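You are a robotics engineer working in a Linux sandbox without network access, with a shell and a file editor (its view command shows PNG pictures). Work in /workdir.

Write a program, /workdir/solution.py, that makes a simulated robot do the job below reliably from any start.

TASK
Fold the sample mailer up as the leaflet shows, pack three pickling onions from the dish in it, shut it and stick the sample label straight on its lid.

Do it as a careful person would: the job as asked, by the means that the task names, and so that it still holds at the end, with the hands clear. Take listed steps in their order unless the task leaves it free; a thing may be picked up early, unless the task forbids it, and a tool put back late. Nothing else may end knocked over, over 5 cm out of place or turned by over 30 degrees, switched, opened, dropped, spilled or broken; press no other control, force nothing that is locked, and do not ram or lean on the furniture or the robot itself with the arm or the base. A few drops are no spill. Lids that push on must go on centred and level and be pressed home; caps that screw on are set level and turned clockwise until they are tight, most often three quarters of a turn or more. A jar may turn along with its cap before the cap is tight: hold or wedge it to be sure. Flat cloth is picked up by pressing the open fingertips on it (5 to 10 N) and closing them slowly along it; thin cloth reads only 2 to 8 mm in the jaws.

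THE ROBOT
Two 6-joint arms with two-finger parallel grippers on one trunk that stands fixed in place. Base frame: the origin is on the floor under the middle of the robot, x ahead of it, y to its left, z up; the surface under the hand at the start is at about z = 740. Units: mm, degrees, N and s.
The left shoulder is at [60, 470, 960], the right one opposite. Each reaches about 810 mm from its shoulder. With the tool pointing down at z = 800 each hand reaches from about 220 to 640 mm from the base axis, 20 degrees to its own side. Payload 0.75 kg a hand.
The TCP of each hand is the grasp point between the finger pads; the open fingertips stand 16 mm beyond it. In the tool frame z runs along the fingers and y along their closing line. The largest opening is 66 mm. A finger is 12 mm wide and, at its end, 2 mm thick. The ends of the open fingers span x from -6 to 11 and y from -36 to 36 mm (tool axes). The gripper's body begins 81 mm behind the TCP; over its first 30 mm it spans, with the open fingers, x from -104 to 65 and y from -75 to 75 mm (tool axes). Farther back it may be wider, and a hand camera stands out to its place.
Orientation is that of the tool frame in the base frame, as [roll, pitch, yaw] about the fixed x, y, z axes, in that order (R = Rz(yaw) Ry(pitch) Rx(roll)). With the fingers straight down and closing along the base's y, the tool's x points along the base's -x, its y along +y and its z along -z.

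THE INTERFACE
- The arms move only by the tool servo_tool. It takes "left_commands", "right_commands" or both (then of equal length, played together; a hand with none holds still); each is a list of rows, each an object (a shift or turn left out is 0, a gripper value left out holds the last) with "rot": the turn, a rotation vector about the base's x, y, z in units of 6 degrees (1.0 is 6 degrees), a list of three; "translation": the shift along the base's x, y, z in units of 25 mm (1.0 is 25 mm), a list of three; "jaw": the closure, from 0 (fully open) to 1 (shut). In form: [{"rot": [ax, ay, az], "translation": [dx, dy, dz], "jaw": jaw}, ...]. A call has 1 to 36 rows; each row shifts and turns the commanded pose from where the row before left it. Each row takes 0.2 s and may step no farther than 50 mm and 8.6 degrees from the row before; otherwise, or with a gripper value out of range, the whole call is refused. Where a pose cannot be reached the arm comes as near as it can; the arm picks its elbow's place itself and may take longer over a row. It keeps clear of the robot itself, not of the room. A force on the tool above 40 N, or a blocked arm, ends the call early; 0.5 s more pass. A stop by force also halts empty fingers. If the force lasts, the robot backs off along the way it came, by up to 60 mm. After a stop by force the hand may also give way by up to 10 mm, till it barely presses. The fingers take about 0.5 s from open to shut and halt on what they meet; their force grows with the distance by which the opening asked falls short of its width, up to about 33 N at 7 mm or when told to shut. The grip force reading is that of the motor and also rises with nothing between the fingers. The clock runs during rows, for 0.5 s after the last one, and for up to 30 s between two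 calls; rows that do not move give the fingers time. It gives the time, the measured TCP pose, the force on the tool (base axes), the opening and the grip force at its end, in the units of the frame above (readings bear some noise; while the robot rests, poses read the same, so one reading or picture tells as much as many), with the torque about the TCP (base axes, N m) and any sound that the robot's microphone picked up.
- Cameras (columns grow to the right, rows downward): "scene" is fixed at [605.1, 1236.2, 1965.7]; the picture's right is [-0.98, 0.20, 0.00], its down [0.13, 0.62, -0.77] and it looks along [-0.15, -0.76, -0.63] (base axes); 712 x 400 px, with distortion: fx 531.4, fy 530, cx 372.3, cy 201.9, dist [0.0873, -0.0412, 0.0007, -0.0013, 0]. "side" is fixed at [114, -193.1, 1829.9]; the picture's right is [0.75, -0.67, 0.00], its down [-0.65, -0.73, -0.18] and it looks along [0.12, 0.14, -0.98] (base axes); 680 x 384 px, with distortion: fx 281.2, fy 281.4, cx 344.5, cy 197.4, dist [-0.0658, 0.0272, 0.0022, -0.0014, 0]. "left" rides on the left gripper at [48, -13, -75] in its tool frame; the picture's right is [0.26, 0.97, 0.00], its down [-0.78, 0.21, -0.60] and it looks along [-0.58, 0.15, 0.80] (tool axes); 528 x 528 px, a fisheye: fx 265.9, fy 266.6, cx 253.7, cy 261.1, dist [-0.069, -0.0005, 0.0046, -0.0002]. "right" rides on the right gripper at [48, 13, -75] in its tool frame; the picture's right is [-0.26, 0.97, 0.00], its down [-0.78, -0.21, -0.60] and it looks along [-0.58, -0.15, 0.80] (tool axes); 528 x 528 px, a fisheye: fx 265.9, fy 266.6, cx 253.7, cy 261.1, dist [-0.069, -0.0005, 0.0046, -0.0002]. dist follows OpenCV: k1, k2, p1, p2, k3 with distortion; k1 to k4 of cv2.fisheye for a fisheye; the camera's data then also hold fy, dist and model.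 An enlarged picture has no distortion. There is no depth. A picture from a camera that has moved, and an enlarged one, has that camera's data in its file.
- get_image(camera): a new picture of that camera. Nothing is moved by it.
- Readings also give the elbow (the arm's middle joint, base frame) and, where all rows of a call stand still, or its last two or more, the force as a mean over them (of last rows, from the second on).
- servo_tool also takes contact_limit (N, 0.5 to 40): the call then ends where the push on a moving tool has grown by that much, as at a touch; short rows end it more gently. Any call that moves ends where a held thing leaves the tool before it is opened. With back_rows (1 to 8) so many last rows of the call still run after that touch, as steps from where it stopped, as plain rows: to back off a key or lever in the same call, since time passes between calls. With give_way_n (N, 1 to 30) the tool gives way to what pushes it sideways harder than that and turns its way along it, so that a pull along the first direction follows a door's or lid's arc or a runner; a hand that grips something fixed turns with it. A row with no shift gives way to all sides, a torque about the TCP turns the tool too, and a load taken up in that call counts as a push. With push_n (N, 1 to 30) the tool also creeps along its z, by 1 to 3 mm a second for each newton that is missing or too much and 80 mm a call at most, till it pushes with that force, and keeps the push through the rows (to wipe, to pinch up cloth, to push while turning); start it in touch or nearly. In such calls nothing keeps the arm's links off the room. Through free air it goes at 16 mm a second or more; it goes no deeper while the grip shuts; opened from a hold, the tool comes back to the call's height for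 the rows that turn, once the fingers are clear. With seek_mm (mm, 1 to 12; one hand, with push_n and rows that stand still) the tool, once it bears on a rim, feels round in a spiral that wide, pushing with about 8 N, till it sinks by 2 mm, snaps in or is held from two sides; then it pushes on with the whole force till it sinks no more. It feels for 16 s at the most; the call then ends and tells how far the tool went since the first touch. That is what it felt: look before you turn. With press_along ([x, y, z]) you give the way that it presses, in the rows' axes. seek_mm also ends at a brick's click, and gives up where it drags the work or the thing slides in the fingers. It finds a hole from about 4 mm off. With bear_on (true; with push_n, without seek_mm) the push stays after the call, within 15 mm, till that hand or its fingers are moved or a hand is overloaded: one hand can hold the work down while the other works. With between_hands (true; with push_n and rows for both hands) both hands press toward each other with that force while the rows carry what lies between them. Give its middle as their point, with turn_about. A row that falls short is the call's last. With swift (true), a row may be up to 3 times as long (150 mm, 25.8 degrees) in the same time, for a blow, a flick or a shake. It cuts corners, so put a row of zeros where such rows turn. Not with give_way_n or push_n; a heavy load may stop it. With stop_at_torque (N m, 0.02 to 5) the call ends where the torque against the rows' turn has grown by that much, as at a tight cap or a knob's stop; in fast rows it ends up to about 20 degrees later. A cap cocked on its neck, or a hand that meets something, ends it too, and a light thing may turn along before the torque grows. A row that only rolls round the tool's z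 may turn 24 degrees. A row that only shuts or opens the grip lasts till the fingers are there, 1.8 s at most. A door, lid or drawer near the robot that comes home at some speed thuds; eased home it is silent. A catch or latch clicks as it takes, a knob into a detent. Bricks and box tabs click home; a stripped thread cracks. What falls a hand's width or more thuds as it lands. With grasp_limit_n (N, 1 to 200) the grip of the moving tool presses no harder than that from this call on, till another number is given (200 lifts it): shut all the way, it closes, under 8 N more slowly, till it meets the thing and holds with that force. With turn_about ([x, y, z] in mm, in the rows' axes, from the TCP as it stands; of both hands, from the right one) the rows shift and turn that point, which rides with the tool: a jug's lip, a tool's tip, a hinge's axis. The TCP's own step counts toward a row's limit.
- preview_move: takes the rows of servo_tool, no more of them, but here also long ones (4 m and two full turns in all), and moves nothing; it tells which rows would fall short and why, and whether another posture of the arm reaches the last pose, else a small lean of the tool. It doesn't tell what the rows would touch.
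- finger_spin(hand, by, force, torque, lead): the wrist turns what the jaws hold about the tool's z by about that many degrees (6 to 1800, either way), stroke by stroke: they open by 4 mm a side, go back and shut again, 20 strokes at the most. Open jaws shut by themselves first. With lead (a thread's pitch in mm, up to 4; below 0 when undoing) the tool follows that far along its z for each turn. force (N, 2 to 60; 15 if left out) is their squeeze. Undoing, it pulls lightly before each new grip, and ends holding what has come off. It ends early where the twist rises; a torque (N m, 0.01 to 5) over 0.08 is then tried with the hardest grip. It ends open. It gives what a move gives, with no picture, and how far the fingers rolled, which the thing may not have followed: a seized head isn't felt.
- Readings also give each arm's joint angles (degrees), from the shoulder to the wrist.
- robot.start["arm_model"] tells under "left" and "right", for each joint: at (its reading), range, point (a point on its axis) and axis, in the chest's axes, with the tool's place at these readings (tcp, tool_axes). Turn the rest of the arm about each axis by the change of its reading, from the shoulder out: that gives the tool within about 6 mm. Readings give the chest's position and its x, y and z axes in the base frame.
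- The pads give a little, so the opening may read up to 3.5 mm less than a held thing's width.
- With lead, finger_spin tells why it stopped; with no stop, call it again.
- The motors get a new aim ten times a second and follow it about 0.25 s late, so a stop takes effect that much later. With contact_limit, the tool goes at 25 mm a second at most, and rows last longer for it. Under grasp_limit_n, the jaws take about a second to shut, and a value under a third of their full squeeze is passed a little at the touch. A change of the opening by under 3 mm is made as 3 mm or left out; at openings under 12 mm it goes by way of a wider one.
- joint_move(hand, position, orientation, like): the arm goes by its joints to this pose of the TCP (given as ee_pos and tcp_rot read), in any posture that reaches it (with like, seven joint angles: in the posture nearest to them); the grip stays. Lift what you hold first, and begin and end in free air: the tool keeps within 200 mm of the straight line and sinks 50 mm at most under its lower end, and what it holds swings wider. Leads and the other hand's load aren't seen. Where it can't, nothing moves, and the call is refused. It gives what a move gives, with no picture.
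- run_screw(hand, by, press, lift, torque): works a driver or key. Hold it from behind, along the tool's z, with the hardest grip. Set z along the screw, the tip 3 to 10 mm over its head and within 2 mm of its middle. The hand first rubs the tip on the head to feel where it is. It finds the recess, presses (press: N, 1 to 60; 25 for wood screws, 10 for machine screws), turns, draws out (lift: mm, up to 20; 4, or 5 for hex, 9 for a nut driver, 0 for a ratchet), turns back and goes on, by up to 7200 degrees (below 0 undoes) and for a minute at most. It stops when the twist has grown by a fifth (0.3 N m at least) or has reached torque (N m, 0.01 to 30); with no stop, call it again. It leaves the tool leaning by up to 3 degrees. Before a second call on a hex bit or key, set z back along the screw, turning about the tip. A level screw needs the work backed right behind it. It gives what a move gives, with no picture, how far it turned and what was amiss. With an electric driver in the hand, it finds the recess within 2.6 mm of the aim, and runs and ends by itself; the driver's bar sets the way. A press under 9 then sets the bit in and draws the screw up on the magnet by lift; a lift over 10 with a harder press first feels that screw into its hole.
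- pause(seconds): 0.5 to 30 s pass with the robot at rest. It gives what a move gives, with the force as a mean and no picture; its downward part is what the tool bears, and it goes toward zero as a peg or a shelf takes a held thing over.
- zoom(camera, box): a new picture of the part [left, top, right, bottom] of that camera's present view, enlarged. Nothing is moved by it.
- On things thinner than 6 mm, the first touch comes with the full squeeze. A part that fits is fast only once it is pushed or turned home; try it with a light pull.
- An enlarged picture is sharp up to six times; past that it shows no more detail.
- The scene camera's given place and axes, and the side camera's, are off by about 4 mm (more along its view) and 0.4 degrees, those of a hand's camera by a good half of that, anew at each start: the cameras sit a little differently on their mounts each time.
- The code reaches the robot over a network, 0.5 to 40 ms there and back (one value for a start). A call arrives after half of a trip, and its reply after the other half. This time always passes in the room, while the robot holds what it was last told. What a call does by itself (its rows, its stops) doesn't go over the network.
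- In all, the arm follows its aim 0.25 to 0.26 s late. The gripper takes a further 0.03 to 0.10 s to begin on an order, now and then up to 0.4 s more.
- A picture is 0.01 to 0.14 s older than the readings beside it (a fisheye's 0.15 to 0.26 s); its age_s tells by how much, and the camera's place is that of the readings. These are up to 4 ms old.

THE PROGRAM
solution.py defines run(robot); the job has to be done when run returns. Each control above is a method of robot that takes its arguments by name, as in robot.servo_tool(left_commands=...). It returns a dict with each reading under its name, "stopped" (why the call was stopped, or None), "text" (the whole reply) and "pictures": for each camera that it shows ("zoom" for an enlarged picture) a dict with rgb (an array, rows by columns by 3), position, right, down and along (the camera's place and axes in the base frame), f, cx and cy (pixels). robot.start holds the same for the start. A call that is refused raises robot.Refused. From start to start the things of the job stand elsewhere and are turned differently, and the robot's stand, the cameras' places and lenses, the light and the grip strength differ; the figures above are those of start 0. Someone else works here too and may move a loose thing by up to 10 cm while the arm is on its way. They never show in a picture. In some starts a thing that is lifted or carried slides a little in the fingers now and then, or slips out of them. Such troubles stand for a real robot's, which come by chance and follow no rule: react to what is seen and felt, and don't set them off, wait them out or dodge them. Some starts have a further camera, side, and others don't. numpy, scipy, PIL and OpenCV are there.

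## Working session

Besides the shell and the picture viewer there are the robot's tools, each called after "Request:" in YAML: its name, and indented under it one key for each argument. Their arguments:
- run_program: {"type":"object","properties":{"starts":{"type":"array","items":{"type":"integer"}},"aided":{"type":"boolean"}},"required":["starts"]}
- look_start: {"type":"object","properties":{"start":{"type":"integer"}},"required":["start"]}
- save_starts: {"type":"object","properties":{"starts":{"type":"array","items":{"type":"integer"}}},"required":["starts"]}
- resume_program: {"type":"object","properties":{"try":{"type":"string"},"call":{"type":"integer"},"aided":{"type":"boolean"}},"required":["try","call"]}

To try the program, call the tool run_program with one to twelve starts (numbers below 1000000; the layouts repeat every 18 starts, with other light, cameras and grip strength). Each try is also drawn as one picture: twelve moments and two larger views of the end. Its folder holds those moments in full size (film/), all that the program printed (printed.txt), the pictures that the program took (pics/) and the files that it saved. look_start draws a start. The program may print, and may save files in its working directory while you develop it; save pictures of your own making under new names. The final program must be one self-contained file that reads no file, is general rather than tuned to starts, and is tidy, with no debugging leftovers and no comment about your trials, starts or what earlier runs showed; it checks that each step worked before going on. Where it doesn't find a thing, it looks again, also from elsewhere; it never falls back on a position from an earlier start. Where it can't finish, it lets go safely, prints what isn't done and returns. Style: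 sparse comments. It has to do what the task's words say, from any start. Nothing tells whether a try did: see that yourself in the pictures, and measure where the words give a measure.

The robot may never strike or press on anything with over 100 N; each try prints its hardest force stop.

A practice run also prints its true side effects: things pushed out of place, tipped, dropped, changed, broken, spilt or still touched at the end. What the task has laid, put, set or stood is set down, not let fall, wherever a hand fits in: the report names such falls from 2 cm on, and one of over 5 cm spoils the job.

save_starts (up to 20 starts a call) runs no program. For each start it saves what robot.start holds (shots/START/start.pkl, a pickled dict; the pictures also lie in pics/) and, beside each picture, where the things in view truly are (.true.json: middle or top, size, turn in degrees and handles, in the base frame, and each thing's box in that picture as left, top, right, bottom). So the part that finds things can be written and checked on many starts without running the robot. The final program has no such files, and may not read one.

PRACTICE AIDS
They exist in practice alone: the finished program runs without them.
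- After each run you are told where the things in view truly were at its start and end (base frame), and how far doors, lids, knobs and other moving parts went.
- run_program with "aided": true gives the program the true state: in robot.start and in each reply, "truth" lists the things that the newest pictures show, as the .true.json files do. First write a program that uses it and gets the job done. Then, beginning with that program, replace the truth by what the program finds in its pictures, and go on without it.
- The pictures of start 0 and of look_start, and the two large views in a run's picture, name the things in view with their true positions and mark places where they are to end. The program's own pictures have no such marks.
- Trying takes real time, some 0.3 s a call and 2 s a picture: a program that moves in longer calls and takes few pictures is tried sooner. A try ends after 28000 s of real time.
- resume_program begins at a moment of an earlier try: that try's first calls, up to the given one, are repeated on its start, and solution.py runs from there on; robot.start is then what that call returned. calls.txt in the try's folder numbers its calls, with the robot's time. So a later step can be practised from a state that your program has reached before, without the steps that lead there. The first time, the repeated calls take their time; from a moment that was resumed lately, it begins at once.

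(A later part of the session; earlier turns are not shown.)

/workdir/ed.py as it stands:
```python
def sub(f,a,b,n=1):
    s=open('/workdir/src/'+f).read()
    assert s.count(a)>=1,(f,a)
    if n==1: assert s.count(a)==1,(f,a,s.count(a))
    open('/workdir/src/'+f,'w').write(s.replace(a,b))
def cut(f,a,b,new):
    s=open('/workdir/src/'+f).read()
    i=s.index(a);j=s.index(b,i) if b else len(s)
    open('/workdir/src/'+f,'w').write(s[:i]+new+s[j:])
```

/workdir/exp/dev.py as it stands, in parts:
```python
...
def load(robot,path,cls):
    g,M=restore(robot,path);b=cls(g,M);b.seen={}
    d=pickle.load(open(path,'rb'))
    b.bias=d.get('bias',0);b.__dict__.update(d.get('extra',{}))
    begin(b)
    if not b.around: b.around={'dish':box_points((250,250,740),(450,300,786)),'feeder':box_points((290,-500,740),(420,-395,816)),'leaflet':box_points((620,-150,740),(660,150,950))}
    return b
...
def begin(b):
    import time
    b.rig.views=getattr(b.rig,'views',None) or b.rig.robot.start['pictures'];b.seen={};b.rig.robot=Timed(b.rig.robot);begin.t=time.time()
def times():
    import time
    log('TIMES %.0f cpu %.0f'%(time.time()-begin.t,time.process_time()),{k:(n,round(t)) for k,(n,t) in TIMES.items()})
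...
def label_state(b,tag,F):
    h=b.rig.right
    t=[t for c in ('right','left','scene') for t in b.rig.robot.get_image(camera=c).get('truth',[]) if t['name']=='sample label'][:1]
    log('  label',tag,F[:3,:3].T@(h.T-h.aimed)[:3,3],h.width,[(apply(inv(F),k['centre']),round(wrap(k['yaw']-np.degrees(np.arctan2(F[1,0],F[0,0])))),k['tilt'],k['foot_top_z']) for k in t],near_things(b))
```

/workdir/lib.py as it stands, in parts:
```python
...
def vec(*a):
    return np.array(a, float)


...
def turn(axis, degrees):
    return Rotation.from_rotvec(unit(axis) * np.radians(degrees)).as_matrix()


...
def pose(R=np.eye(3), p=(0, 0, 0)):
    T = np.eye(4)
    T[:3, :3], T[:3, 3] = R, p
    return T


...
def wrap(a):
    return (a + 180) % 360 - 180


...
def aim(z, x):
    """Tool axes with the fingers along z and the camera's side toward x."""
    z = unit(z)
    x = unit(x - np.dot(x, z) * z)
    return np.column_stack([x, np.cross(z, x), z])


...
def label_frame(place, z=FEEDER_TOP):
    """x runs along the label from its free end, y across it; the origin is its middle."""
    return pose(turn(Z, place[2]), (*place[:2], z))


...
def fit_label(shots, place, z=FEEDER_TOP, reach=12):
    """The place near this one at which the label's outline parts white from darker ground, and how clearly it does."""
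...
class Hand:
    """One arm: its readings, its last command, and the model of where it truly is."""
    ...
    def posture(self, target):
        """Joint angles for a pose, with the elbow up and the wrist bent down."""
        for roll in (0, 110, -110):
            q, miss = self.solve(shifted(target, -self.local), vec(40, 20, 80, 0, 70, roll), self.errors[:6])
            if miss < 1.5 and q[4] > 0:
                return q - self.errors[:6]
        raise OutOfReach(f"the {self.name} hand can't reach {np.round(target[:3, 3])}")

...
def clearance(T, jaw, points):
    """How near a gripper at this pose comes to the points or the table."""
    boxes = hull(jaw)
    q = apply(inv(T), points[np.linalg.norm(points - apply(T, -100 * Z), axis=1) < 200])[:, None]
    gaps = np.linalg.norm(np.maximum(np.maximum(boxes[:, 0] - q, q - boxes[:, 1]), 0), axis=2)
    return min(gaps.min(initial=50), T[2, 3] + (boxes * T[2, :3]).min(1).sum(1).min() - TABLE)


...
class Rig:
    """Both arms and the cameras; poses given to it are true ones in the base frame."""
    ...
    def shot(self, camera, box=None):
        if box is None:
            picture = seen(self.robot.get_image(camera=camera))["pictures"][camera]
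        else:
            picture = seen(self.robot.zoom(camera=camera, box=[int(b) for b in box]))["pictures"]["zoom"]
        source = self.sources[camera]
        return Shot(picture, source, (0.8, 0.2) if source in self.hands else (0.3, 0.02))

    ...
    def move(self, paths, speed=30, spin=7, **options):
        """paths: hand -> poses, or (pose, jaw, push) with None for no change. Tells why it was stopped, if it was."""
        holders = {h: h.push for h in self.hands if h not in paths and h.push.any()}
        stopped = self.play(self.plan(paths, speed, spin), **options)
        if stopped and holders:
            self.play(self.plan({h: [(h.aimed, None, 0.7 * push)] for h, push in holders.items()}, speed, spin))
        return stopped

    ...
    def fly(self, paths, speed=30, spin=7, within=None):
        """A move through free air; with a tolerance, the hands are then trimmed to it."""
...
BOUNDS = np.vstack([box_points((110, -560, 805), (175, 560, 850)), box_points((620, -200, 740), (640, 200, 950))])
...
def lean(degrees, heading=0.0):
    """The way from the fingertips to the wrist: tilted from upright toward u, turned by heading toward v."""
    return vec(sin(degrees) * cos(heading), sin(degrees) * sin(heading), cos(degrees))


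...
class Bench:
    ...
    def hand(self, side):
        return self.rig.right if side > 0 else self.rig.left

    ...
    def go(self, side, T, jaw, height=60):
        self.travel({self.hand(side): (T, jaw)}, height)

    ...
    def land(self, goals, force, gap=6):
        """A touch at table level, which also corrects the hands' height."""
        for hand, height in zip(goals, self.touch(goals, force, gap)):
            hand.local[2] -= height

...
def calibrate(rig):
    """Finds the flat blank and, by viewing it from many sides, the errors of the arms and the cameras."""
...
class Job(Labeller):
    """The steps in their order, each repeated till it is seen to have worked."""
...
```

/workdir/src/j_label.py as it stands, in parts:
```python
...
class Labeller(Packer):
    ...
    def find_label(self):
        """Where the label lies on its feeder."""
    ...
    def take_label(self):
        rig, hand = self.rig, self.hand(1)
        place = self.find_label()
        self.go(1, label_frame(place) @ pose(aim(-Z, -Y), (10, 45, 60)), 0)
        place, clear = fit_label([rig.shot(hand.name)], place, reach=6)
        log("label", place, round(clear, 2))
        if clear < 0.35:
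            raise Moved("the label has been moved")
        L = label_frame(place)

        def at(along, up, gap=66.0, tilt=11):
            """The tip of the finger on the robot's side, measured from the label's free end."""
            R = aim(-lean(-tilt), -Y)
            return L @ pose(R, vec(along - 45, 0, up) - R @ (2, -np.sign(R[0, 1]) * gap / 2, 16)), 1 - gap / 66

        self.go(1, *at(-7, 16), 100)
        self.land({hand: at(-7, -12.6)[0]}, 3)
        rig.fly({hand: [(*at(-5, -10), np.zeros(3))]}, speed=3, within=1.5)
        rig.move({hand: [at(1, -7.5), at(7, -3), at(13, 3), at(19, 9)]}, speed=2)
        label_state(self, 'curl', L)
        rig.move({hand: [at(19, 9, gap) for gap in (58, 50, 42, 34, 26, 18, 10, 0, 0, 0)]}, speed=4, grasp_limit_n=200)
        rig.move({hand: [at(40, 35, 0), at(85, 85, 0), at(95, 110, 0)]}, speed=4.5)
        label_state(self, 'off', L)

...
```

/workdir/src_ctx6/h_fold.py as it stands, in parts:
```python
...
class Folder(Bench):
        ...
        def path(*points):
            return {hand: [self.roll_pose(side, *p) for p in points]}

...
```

```bash
cd /workdir && cat src/e_arm.py src/f_rig.py; sed -n '/^def label_frame/,$p' src/d_things.py
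```

```text
JOINTS = (0, 1, 3, 4, 5, 6)
STIFFNESS = vec(1.3, 4.0, 4.5, 0.7, 2.6, 0.15)  # N m a degree


class FixedCamera:
    """A room camera's error of place and aim."""

    def __init__(self):
        self.errors, self.white = np.zeros(6), None
        self.spread = np.diag(np.repeat([5.0, 0.4], 3) ** 2)

    def state(self):
        return None

    def camera(self, given, state):
        T = shifted(given, self.errors)
        return T, T[:3, 3], np.eye(6)


class Hand:
    """One arm: its readings, its last command, and the model of where it truly is."""

    def __init__(self, name, start):
        self.name, self.side = name, 1 if name == "left" else -1
        model = start["arm_model"][name]
        chest = vec(*start["chest position"])
        self.at = np.array(model["at"])[list(JOINTS)]
        self.range = np.array(model["range"])[list(JOINTS)]
        self.points = np.array(model["point"])[list(JOINTS)] + chest
        self.axes = np.array([unit(model["axis"][j]) for j in JOINTS])
        axes = Rotation.from_matrix(np.array(model["tool_axes"]).T).as_matrix()
        self.home = pose(axes, model["tcp"] + chest)
        self.update(start)
        self.jaw = 0.0
        # A joint rests short of its command: by its play in the way it last went, and by its sag.
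        self.lag = vec(0.18, 0.7, 0.4, 0.16, 0.18, 0.12, 0.66, 0.53, 0.38, 0.38, 0.2, 0.7, 0.4)
        self.lag_spread = np.diag(np.r_[np.zeros(6), 0.03 + 0.12 * self.lag] ** 2)
        self.restart()
        # Joint offsets, then the shift and turn of the camera on its mount.
        self.errors, self.white = np.zeros(12), None
        self.spread = np.diag(vec(0.6, 0.8, 0.8, 2.5, 2.5, 3.5, 2.5, 2.5, 2.5, 0.25, 0.25, 0.25) ** 2)
        self.local = np.zeros(6)

    def update(self, reply):
        n = self.name
        R = Rotation.from_euler("xyz", reply[n + "_tcp_rot"], degrees=True).as_matrix()
        self.read = pose(R, reply[n + "_ee_pos"])
        self.q = np.array(reply[n + "_joint angles"], float)[list(JOINTS)]
        self.force = vec(*reply[n + "_ft_force"])
        self.width = reply[n + "_gripper_width"]

    def restart(self):
        """At the start and after a stop, the command is the one that keeps the arm where it is."""
        self.goal, self.bend, self.lean, self.push = self.q.copy(), np.zeros(6), np.zeros(6), np.zeros(3)
        self.command = self.chain(self.q + self.lag_terms(self.q) @ self.lag)[0]
        self.lag_spread[:6, :6] += np.diag([2, 2, 3, 0.8, 0.5, 0.2]) ** 2

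    def step(self, q, jaw, push):
        """The servo row that brings the arm to these joint angles, pushing with that force."""
        bend = self.deflection(q, push)
        self.lean = np.clip(self.lean + (q + bend - self.goal - self.bend) / 0.15, -1, 1)
        self.goal, self.bend, self.jaw, self.push = q, bend, jaw, push
        d = difference(self.chain(q + bend + self.lag_terms(q) @ self.lag)[0], self.command)
        d /= max(1, np.linalg.norm(d[:3]) / 49, np.linalg.norm(d[3:]) / 8.5)
        self.command = shifted(self.command, d)
        return {"translation": (d[:3] / 25).tolist(), "rot": (d[3:] / 6).tolist(), "jaw": float(jaw)}

    def lag_terms(self, q):
        T, axes, points = self.chain(q)
        weight = T[:3, 3] - 120 * T[:3, 2]
        levers = ((1, (weight - points[1]) / 400), (2, (weight - points[2]) / 300),
                  (1, (points[2] - points[1]) / 300), (3, T[:3, 2]), (4, T[:3, 2]))
        A = np.hstack([np.diag(self.lean), np.zeros((6, 7))])
        for k, (j, lever) in enumerate(levers):
            A[j, 6 + k] = axes[j] @ np.cross(lever, Z)
        for j in (1, 2):
            A[j, 10 + j] = self.lean[j] * (abs(A[j, 5 + j]) - 1)
        return A

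    def learn_lag(self, drift):
        """Refines the lag, and where the command really lies, from a hand at rest in free air."""
        J, P = self.jacobian(self.q)[1], self.lag_spread
        P[:3, :3] += np.eye(3) * drift ** 2
        H = np.hstack([-np.eye(6), J @ self.lag_terms(self.q)])
        H[3:, 3:6] = -self.read[:3, :3]
        noise = J @ np.diag((0.25 + self.lag[:6] * (1 - np.abs(self.lean))) ** 2) @ J.T + 0.01 * np.eye(6)
        gain = P @ H.T @ np.linalg.inv(H @ P @ H.T + noise)
        step = gain @ (difference(self.command, self.read) - H[:, 6:] @ self.lag)
        self.lag_spread = P - gain @ H @ P
        self.lag = self.lag + step[6:]
        self.command = shifted(self.command, np.r_[step[:3], self.read[:3, :3] @ step[3:6]])

    def chain(self, q):
        """Tool pose, and each joint's axis and point, at these joint angles."""
        T, axes, points = np.eye(4), [], []
        turns = Rotation.from_rotvec(self.axes * np.radians(q - self.at)[:, None]).as_matrix()
        for R, a, p in zip(turns, self.axes, self.points):
            axes.append(T[:3, :3] @ a)
            points.append(apply(T, p))
            T = T @ pose(R, p - R @ p)
        return T @ self.home, np.array(axes), np.array(points)

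    def jacobian(self, q):
        T, axes, points = self.chain(q)
        return T, np.vstack([np.radians(np.cross(axes, T[:3, 3] - points)).T, axes.T])

    def state(self):
        return self.q.copy(), self.read.copy()

    def corrected(self, q, read):
        return self.chain(q + self.errors[:6])[0] @ inv(self.chain(q)[0]) @ read

    def camera(self, given, state):
        """True camera pose, the TCP, and how both change with each calibration error."""
        tool = self.corrected(*state)
        T = tool @ shifted(np.eye(4), self.errors[6:]) @ inv(state[1]) @ given
        J = self.jacobian(state[0] + self.errors[:6])[1]
        return T, tool[:3, 3], np.hstack([J, np.kron(np.eye(2), tool[:3, :3])])

    @property
    def T(self):
        """Where the tool truly is."""
        return shifted(self.corrected(self.q, self.read), self.local)

    @property
    def aimed(self):
        """Where the tool is meant to be."""
        return shifted(self.chain(self.goal + self.errors[:6])[0], self.local)

    def deflection(self, q, force):
        return np.degrees(self.jacobian(q)[1][:3].T @ force) / 1000 / STIFFNESS

    def solve(self, target, q, offset=0.0):
        """Joint angles near q that give this pose, and by how much they miss it."""
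        scale = vec(1, 1, 1, 3, 3, 3)
        for _ in range(30):
            T, J = self.jacobian(q)
            e = difference(target, T) * scale
            if np.abs(e).max() < 0.05:
                break
            J = J * scale[:, None]
            step = np.linalg.solve(J.T @ J + 0.01 * np.eye(6), J.T @ e)
            q = np.clip(q + step / max(1, np.abs(step).max() / 15), *(self.range.T + [[3], [-3]] + offset))
        return q, np.abs(e).max()

    def posture(self, target):
        """Joint angles for a pose, with the elbow up and the wrist bent down."""
        for roll in (0, 110, -110):
            q, miss = self.solve(shifted(target, -self.local), vec(40, 20, 80, 0, 70, roll), self.errors[:6])
            if miss < 1.5 and q[4] > 0:
                return q - self.errors[:6]
        raise OutOfReach(f"the {self.name} hand can't reach {np.round(target[:3, 3])}")

    def rows_between(self, a, b):
        poses = [self.chain(q)[0] for q in np.linspace(a, b, 7)]
        d = np.array([difference(A, B) for A, B in zip(poses, poses[1:])]) * 6
        return int(max(*np.linalg.norm(d[:, :3], axis=1) / 32, *np.linalg.norm(d[:, 3:], axis=1) / 7.5)) + 1

    def route(self, end, jaw, things):
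        """Postures by way of which the gripper gets to `end` well clear of these points."""
        def room(q):
            return clearance(self.chain(q + self.errors[:6])[0], min(jaw, self.jaw), things)

        nodes = [self.goal, end]
        stops = [self.posture(pose(aim(-Z, -X), vec(1, self.side, 1) * at))[:3]
                 for at in ((330, 260, 900), (290, 150, 900), (330, 330, 980), (300, 60, 960), (420, 300, 900))]
        for q in nodes[:2]:
            T = self.chain(q)[0]
            aside = [self.solve(shifted(T, d), q) for d in (45 * Z, 100 * Z, -60 * T[:3, 2], 70 * self.side * Y)]
            nodes += [p for p, miss in aside if miss < 1.5] + [np.r_[stop, q[3:]] for stop in stops]
        need = [min(25, room(q) - 2) for q in nodes[:2]] + [25] * len(nodes)
        cost = np.array([[3 + np.abs((a - b) * (1, 1, 1, 0.5, 0.5, 0.5)).max() for b in nodes] for a in nodes])
        checked = set()
        while True:
            towards, path = dijkstra(cost, indices=1, return_predecessors=True)[1], [0]
            while path[-1] != 1:
                path.append(towards[path[-1]])
            legs = {(min(leg), max(leg)) for leg in zip(path, path[1:])} - checked
            if not legs:
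                return [nodes[k] for k in path[1:]]
            for i, j in legs:
                least = min(room(q) for q in np.linspace(nodes[i], nodes[j], 2 * self.rows_between(nodes[i], nodes[j]) + 1))
                cost[i, j] = cost[j, i] = cost[i, j] + 3 * max(0, min(need[i], need[j]) - least) ** 2 + 1e4 * (least <= 0)
            checked |= legs


def hull(jaw):
    """The gripper as boxes in its tool frame: rail, camera, motor, wrist and three parts of the fingers."""
    half = 33 * (1 - jaw)
    return np.array([[(-25, -77, -112), (25, 77, -82)], [(40, -25, -100), (65, 25, -75)],
                     [(-104, -27, -150), (-30, 27, -105)], [(-35, -35, -235), (35, 35, -112)],
                     [(-27, -half - 38, -82), (31, half + 38, -45)], [(-20, -half - 25, -45), (24, half + 25, -15)],
                     [(-12, -half - 13, -15), (16, half + 13, 16)]], float)


def box_points(low, high, step=22):
    axes = [np.linspace(a, b, int((b - a) / step) + 2) for a, b in zip(low, high)]
    grid = np.stack(np.meshgrid(*axes), -1).reshape(-1, 3)
    return grid[np.any((grid == low) | (grid == high), 1)]


def clearance(T, jaw, points):
    """How near a gripper at this pose comes to the points or the table."""
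    boxes = hull(jaw)
    q = apply(inv(T), points[np.linalg.norm(points - apply(T, -100 * Z), axis=1) < 200])[:, None]
    gaps = np.linalg.norm(np.maximum(np.maximum(boxes[:, 0] - q, q - boxes[:, 1]), 0), axis=2)
    return min(gaps.min(initial=50), T[2, 3] + (boxes * T[2, :3]).min(1).sum(1).min() - TABLE)


def difference(A, B):
    return np.r_[A[:3, 3] - B[:3, 3], rotvec(A[:3, :3] @ B[:3, :3].T)]


def shifted(T, d):
    d = np.asarray(d, float)
    R = T[:3, :3] if len(d) == 3 else from_rotvec(d[3:]) @ T[:3, :3]
    return pose(R, T[:3, 3] + d[:3])


def between(A, B, t):
    return shifted(A, difference(B, A) * t)


class Rig:
    """Both arms and the cameras; poses given to it are true ones in the base frame."""

    def __init__(self, robot):
        self.robot = robot
        self.left, self.right = Hand("left", robot.start), Hand("right", robot.start)
        self.hands = (self.left, self.right)
        self.fixed = {n: View(p) for n, p in robot.start["pictures"].items() if n not in ("left", "right")}
        self.sources = {"left": self.left, "right": self.right, **{name: FixedCamera() for name in self.fixed}}
        self.reply, self.clicks = robot.start, 0

    def take(self, reply):
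        self.reply = reply
        heard(reply)
        self.clicks += str(reply.get("heard")).count("click")
        for hand in self.hands:
            hand.update(reply)
        return reply

    def wait(self, seconds=0.5):
        self.take(self.robot.pause(seconds=seconds))

    def shot(self, camera, box=None):
        if box is None:
            picture = seen(self.robot.get_image(camera=camera))["pictures"][camera]
        else:
            picture = seen(self.robot.zoom(camera=camera, box=[int(b) for b in box]))["pictures"]["zoom"]
        source = self.sources[camera]
        return Shot(picture, source, (0.8, 0.2) if source in self.hands else (0.3, 0.02))

    def close_ups(self, points, margin):
        """What each room camera shows of these points and that many mm around them."""
        shots = []
        for name, view in self.fixed.items():
            uv, size = view.project(points), view.rgb.shape[1::-1]
            pad = margin * view.f[0] / np.linalg.norm(points.mean(0) - view.T[:3, 3])
            low, high = np.clip([uv.min(0) - pad, uv.max(0) + pad], 0, size)
            if min(high - low) > 20:
                shots.append(self.shot(name, [*low, *high]))
        return shots

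    def plan(self, paths, speed, spin):
        """Joint angles, jaw values and pushes, row by row, for paths played in step."""
        rows = {hand: [] for hand in paths}
        q = {h: h.goal + h.errors[:6] for h in paths}
        here = {h: (h.aimed, h.jaw, h.push) for h in paths}
        for k in range(max(len(path) for path in paths.values())):
            goal = {}
            for hand, path in paths.items():
                step = path[min(k, len(path) - 1)]
                step = step if isinstance(step, tuple) else (step,)
                goal[hand] = [old if new is None else new for new, old in zip(step + (None, None), here[hand])]
            count = 1
            for hand in paths:
                d = difference(goal[hand][0], here[hand][0])
                count = max(count, np.linalg.norm(d[:3]) / speed, np.linalg.norm(d[3:]) / spin,
                            np.linalg.norm(goal[hand][2] - here[hand][2]) / 4)
            count = int(np.ceil(count - 1e-3))
            for hand in paths:
                (A, _, a), (B, jaw, b) = here[hand], goal[hand]
                for t in np.arange(1, count + 1) / count:
                    target = shifted(between(A, B, t), -hand.local)
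                    q[hand], miss = hand.solve(target, q[hand], hand.errors[:6])
                    if miss > 1.5:
                        raise OutOfReach(f"the {hand.name} hand can't reach {np.round(target[:3, 3])} ({np.round(q[hand])})")
                    rows[hand].append((q[hand] - hand.errors[:6], jaw, a + (b - a) * t))
            here = goal
        return rows

    def play(self, rows, **options):
        while count := min(36, len(next(iter(rows.values())))):
            commands = {hand.name + "_commands": [hand.step(*row) for row in path[:count]] for hand, path in rows.items()}
            stopped = self.take(self.robot.servo_tool(**commands, **options))["stopped"]
            if stopped:
                log("STOP", stopped[:70])
                rows = {h: rows.get(h) or [(h.goal, h.jaw, h.push)] * len(next(iter(rows.values()))) for h in self.hands}
                for hand in self.hands:
                    hand.restart()
                row = re.search(r"row (\d+).*held thing", stopped)
                if not row:
                    return stopped
                count = int(row[1]) - 1 if int(row[1]) > 1 else 0
            rows = {hand: path[count:] for hand, path in rows.items()}
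        return None

    def move(self, paths, speed=30, spin=7, **options):
        """paths: hand -> poses, or (pose, jaw, push) with None for no change. Tells why it was stopped, if it was."""
        holders = {h: h.push for h in self.hands if h not in paths and h.push.any()}
        stopped = self.play(self.plan(paths, speed, spin), **options)
        if stopped and holders:
            self.play(self.plan({h: [(h.aimed, None, 0.7 * push)] for h, push in holders.items()}, speed, spin))
        return stopped

    def swing(self, hand, postures, jaw):
        """Takes a hand through these joint angles, so that the wrist rolls the way it can."""
        rows = [(q, jaw, np.zeros(3)) for a, b in zip([hand.goal] + postures, postures)
                for q in np.linspace(a, b, hand.rows_between(a, b) + 1)[1:]]
        if stopped := self.play({hand: rows}):
            raise Failed(f"a hand met something on its way: {stopped}")

    def fly(self, paths, speed=30, spin=7, within=None):
        """A move through free air; with a tolerance, the hands are then trimmed to it."""
        rows = self.plan(paths, speed, spin)
        stopped = self.play({hand: path + path[-1:] for hand, path in rows.items()})
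        for attempt in range(5):
            if stopped:
                raise Failed(f"a hand met something on its way: {stopped}")
            for hand in rows:
                hand.learn_lag(0.2 if attempt == 0 else 1.0)
            rows = {h: [(h.goal, h.jaw, h.push)] * 2 for h in rows
                    if within and attempt < 4 and np.linalg.norm(difference(h.aimed, h.T)[:3]) > within}
            if not rows:
                return
            for hand in rows:
                off = hand.goal - hand.q
                hand.lean = np.where(np.abs(off) > 0.12, np.sign(off), hand.lean)
            stopped = self.play(rows)
def label_frame(place, z=FEEDER_TOP):
    """x runs along the label from its free end, y across it; the origin is its middle."""
    return pose(turn(Z, place[2]), (*place[:2], z))


def spot_labels(shot):
    """The likeliest places of a white label on its dark feeder: x, y and heading."""
    grid = level_grid((120, -600), (560, -180), FEEDER_TOP, 3.0)
    cells = np.mgrid[-110:111:3, -110:111:3, 0:1].reshape(3, -1).T
    uv, headings, scores = shot.project(grid), range(-60, 61, 6), []
    light, shown = sample(shot.light, uv), shot.inside(uv)
    shade = np.where(shown, np.clip(light / np.percentile(light[shown], 85), 0.4, 0.8) * 5 - 3, 0)
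    for heading in headings:
        a, b, _ = (cells @ turn(Z, heading)).T.reshape(3, 74, 74)
        white = (np.abs(a) < 42) & (np.abs(b) < 27)
        dark = (a > -15) & (a < 90) & (np.abs(b) < 55) & ((a > 48) | (np.abs(b) > 33))
        scores.append(np.minimum(cv2.filter2D(shade, -1, white / white.sum()), cv2.filter2D(shade, -1, -1.0 * dark / dark.sum())))
    scores, places = np.array(scores), []
    for _ in range(4):
        k, i, j = np.unravel_index(scores.argmax(), scores.shape)
        places.append(vec(*grid[i, j, :2], headings[k]))
        scores[:, np.linalg.norm(grid - grid[i, j], axis=2) < 30] = -1
    return places


def fit_label(shots, place, z=FEEDER_TOP, reach=12):
    """The place near this one at which the label's outline parts white from darker ground, and how clearly it does."""
    along, across = np.arange(-42, 43, 3.0), np.arange(-27, 28, 3.0)
    rim = np.array([(a, 30 * s, 0, 0, s, 0) for a in along for s in (1, -1)] + [(45 * s, b, 0, s, 0, 0) for b in across for s in (1, -1)])
    for step, width in ((reach / 4, 3.0), (1.0, 1.5), (0.3, 1.0)):
        offsets = np.mgrid[-4:5, -4:5, -4:5].reshape(3, -1).T * (step, step, min(step, 2.0))
        frames = np.array([label_frame(place + d, z) for d in offsets])
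        inner, outer = (np.einsum("kij,nj->kni", frames[:, :3, :3], rim[:, :3] + k * rim[:, 3:]) + frames[:, None, :3, 3]
                        for k in (-width, width))
        score = 0
        for shot in shots:
            a, b, blue = shot.project(inner), shot.project(outer), shot.colour[..., 2]
            score = score + np.mean(np.clip(sample(blue, a) - sample(blue, b), -0.1, 0.4) * shot.inside(b), 1)
        place = place + offsets[score.argmax()]
    return place, score.max() / 0.4
```

```bash
cd /workdir && cat > /tmp/tilt.py <<'E'
import sys;sys.path.insert(0,'/workdir')
from lib import *
import json,glob
for s in range(18):
    st=pickle.load(open(f'/workdir/shots/{s}/start.pkl','rb'))
    t=[t for f in glob.glob(f'/workdir/shots/{s}/**/*.true.json',recursive=True) for t in (lambda d:d if isinstance(d,list) else d.get('things',d))(json.load(open(f))) if t['name']=='sample label']
    if not t: print(s,'none');continue
    t=t[0];h=Hand('right',st);L=label_frame(vec(t['centre'][0],t['centre'][1],wrap(t['yaw']+90)))
    out=[]
    for side in (0,15,30):
      best=None
      for tilt in range(0,50,3):
        R=turn(X,-side)@aim(-lean(-tilt),-Y)
        try:
            for along,up in ((-8,15),(-5,-15),(10,10)):
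                T=L@pose(R,vec(along-45,0,up)-R@(2,-np.sign(R[0,1])*33,16));q=h.posture(T)
            best=(tilt,q.round(),clearance(T,0,BOUNDS))
        except OutOfReach: break
      out.append(best[0] if best else None)
      if side==0: b0=best
    print(s,np.round(t['centre'][:2]),round(wrap(t['yaw']+90)),out,b0)
print(h.range)
E
python3 /tmp/tilt.py
```

```text
Traceback (most recent call last):
  File "/tmp/tilt.py", line 5, in <module>
    st=pickle.load(open(f'/workdir/shots/{s}/start.pkl','rb'))
       ^^^^^^
NameError: name 'pickle' is not defined. Did you forget to import 'pickle'?
```

```bash
cd /workdir && sed -i 's/import json,glob/import json,glob,pickle/' /tmp/tilt.py && cat mk.sh && python3 /tmp/tilt.py
```

```text
#!/bin/bash
cd /workdir; cat src/*.py "$@" > solution.py; cat src/*.py > lib.py; python3 -c "import ast;ast.parse(open('solution.py').read())"
0 [ 315. -438.] 27 [24, 33, 36] (24, array([  -3.,  -15.,  155.,   32.,   22., -148.]), np.float64(45.52310842128893))
1 [ 302. -378.] 16 [42, 48, 48] (42, array([  29.,  -22.,  169., -135.,   12.,   55.]), np.float64(11.278255067108603))
2 [ 334. -396.] -17 [48, 48, 48] (48, array([ 49.,  -4., 159., -88.,  43.,  54.]), np.float64(21.833211960939998))
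3 [ 290. -420.] 8 [36, 45, 48] (36, array([ 19., -27., 169., -65.,   7., -16.]), np.float64(9.594479859252942))
4 [ 316. -431.] 6 [42, 48, 48] (42, array([  14.,  -22.,  169., -150.,   11.,   67.]), np.float64(19.5573335485032))
5 [ 278. -434.] 38 [18, 30, 24] (18, array([  -2.,  -19.,  157.,   23.,   30., -149.]), np.float64(26.200757766004756))
6 [ 310. -417.] 1 [45, 48, 48] (45, array([  32.,  -20.,  171., -117.,   24.,   52.]), np.float64(13.185836302236027))
7 [ 338. -425.] 21 [33, 45, 48] (33, array([   1.,  -14.,  158.,   66.,   12., -172.]), np.float64(49.56773322885255))
8 [ 301. -395.] -22 [48, 48, 48] (48, array([ 60.,  -5., 159., -75.,  50.,  56.]), np.float64(6.35643791240625))
9 [ 395. -406.] -23 [48, 48, 48] (48, array([ 37.,   3., 148., -90.,  40.,  49.]), np.float64(50.0))
10 [ 277. -361.] -2 [48, 48, 48] (48, array([ 69., -12., 167., -84.,  45.,  56.]), np.float64(0.0))
11 [ 257. -368.] -18 [48, 48, 48] (48, array([ 78.,  -5., 160., -64.,  55.,  58.]), np.float64(0.0))
12 [ 273. -409.] -18 [48, 48, 48] (48, array([ 67., -11., 166., -73.,  51.,  57.]), np.float64(0.0))
13 [ 254. -446.] -4 [30, 45, 48] (30, array([ 23., -36., 170., -37.,  23., -32.]), np.float64(0.18497102865967463))
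14 [ 322. -322.] 3 [48, 48, 48] (48, array([ 58.,  -5., 159., -99.,  38.,  54.]), np.float64(12.104233429200804))
15 [ 319. -430.] 37 [21, 48, 36] (21, array([  -2.,  -12.,  151.,   30.,   27., -154.]), np.float64(50.0))
16 [ 319. -439.] 24 [24, 36, 39] (24, array([  -2.,  -15.,  155.,   30.,   21., -142.]), np.float64(48.24223785723596))
17 [ 311. -379.] -34 [48, 48, 48] (48, array([ 60.,   3., 148., -63.,  56.,  54.]), np.float64(12.43664289075877))
[[-175.  175.]
 [-104.   70.]
 [   2.  178.]
 [-175.  175.]
 [-105.  126.]
 [-175.  175.]]
```

```bash
cd /workdir && cp -r src src_ctx11 && python3 - <<'E'
from ed import *
cut('j_label.py',"        def at(along, up, gap=66.0, tilt=11):","        label_state(self, 'curl', L)",'''        def at(along, up, tilt=8, gap=66.0):
            """The tip of the finger on the robot's side, measured from the label's free end."""
            R = aim(-lean(-tilt), -Y)
            return L @ pose(R, vec(along - 45, 0, up) - R @ (2, -np.sign(R[0, 1]) * gap / 2, 16)), 1 - gap / 66

        self.go(1, *at(-14, 16, 16), 100)
        self.land({hand: at(-4, -18.2, 16)[0]}, 3)
        rig.fly({hand: [(*at(-1.5, -15.5, 16), np.zeros(3))]}, speed=3, within=1.5)
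        rig.move({hand: [at(7.5, 0, 16), at(12, 5, 12), at(17, 9)]}, speed=2)
''')
sub('j_label.py',"[at(19, 9, gap) for gap","[at(17, 9, 8, gap) for gap")
sub('j_label.py',"[at(40, 35, 0), at(85, 85, 0), at(95, 110, 0)]","[at(*to, 8, 0) for to in ((40, 35), (85, 85), (95, 110))]")
E
sed -n 20,48p src/j_label.py; cat ed.py
cat > exp/e42.py <<'E'
def run(robot):
    rig=Rig(robot);job=Job(rig,None);begin(job)
    job.mailer=calibrate(rig);hand=rig.right
    for off in (-4,0,4):
        place=job.find_label()
        job.go(1,label_frame(place)@pose(aim(-Z,-Y),(10,45,60)),0)
        place,clear=fit_label([rig.shot('right')],place,reach=6);L=label_frame(place)
        def at(along,up,tilt=8,gap=66.0):
            R=aim(-lean(-tilt),-Y)
            return L@pose(R,vec(along+off-45,0,up)-R@(2,-np.sign(R[0,1])*gap/2,16)),1-gap/66
        job.go(1,*at(-14,16,16),100)
        job.land({hand:at(-4,-18.2,16)[0]},3)
        rig.fly({hand:[(*at(-1.5,-15.5,16),np.zeros(3))]},speed=3,within=1.5)
        label_state(job,'start %d %s'%(off,hand.q.round()),L)
        rig.move({hand:[at(7.5,0,16),at(12,5,12)]},speed=2)
        label_state(job,'half',L)
        rig.move({hand:[at(7.5,0,16),at(-1.5,-15.5,16),at(-14,-5,16),at(-14,20,16)]},speed=3)
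    job.take_label()
    times()
E
./mk.sh exp/dev.py exp/e42.py
```

```text
        raise Failed("there is no label on the feeder")

    def take_label(self):
        rig, hand = self.rig, self.hand(1)
        place = self.find_label()
        self.go(1, label_frame(place) @ pose(aim(-Z, -Y), (10, 45, 60)), 0)
        place, clear = fit_label([rig.shot(hand.name)], place, reach=6)
        log("label", place, round(clear, 2))
        if clear < 0.35:
            raise Moved("the label has been moved")
        L = label_frame(place)

        def at(along, up, tilt=8, gap=66.0):
            """The tip of the finger on the robot's side, measured from the label's free end."""
            R = aim(-lean(-tilt), -Y)
            return L @ pose(R, vec(along - 45, 0, up) - R @ (2, -np.sign(R[0, 1]) * gap / 2, 16)), 1 - gap / 66

        self.go(1, *at(-14, 16, 16), 100)
        self.land({hand: at(-4, -18.2, 16)[0]}, 3)
        rig.fly({hand: [(*at(-1.5, -15.5, 16), np.zeros(3))]}, speed=3, within=1.5)
        rig.move({hand: [at(7.5, 0, 16), at(12, 5, 12), at(17, 9)]}, speed=2)
        label_state(self, 'curl', L)
        rig.move({hand: [at(17, 9, 8, gap) for gap in (58, 50, 42, 34, 26, 18, 10, 0, 0, 0)]}, speed=4, grasp_limit_n=200)
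        rig.move({hand: [at(*to, 8, 0) for to in ((40, 35), (85, 85), (95, 110))]}, speed=4.5)
        label_state(self, 'off', L)

    def lay_label(self, free=63):
        rig, hand, holder = self.rig, self.hand(1), self.hand(-1)

def sub(f,a,b,n=1):
    s=open('/workdir/src/'+f).read()
    assert s.count(a)>=1,(f,a)
    if n==1: assert s.count(a)==1,(f,a,s.count(a))
    open('/workdir/src/'+f,'w').write(s.replace(a,b))
def cut(f,a,b,new):
    s=open('/workdir/src/'+f).read()
    i=s.index(a);j=s.index(b,i) if b else len(s)
    open('/workdir/src/'+f,'w').write(s[:i]+new+s[j:])
```

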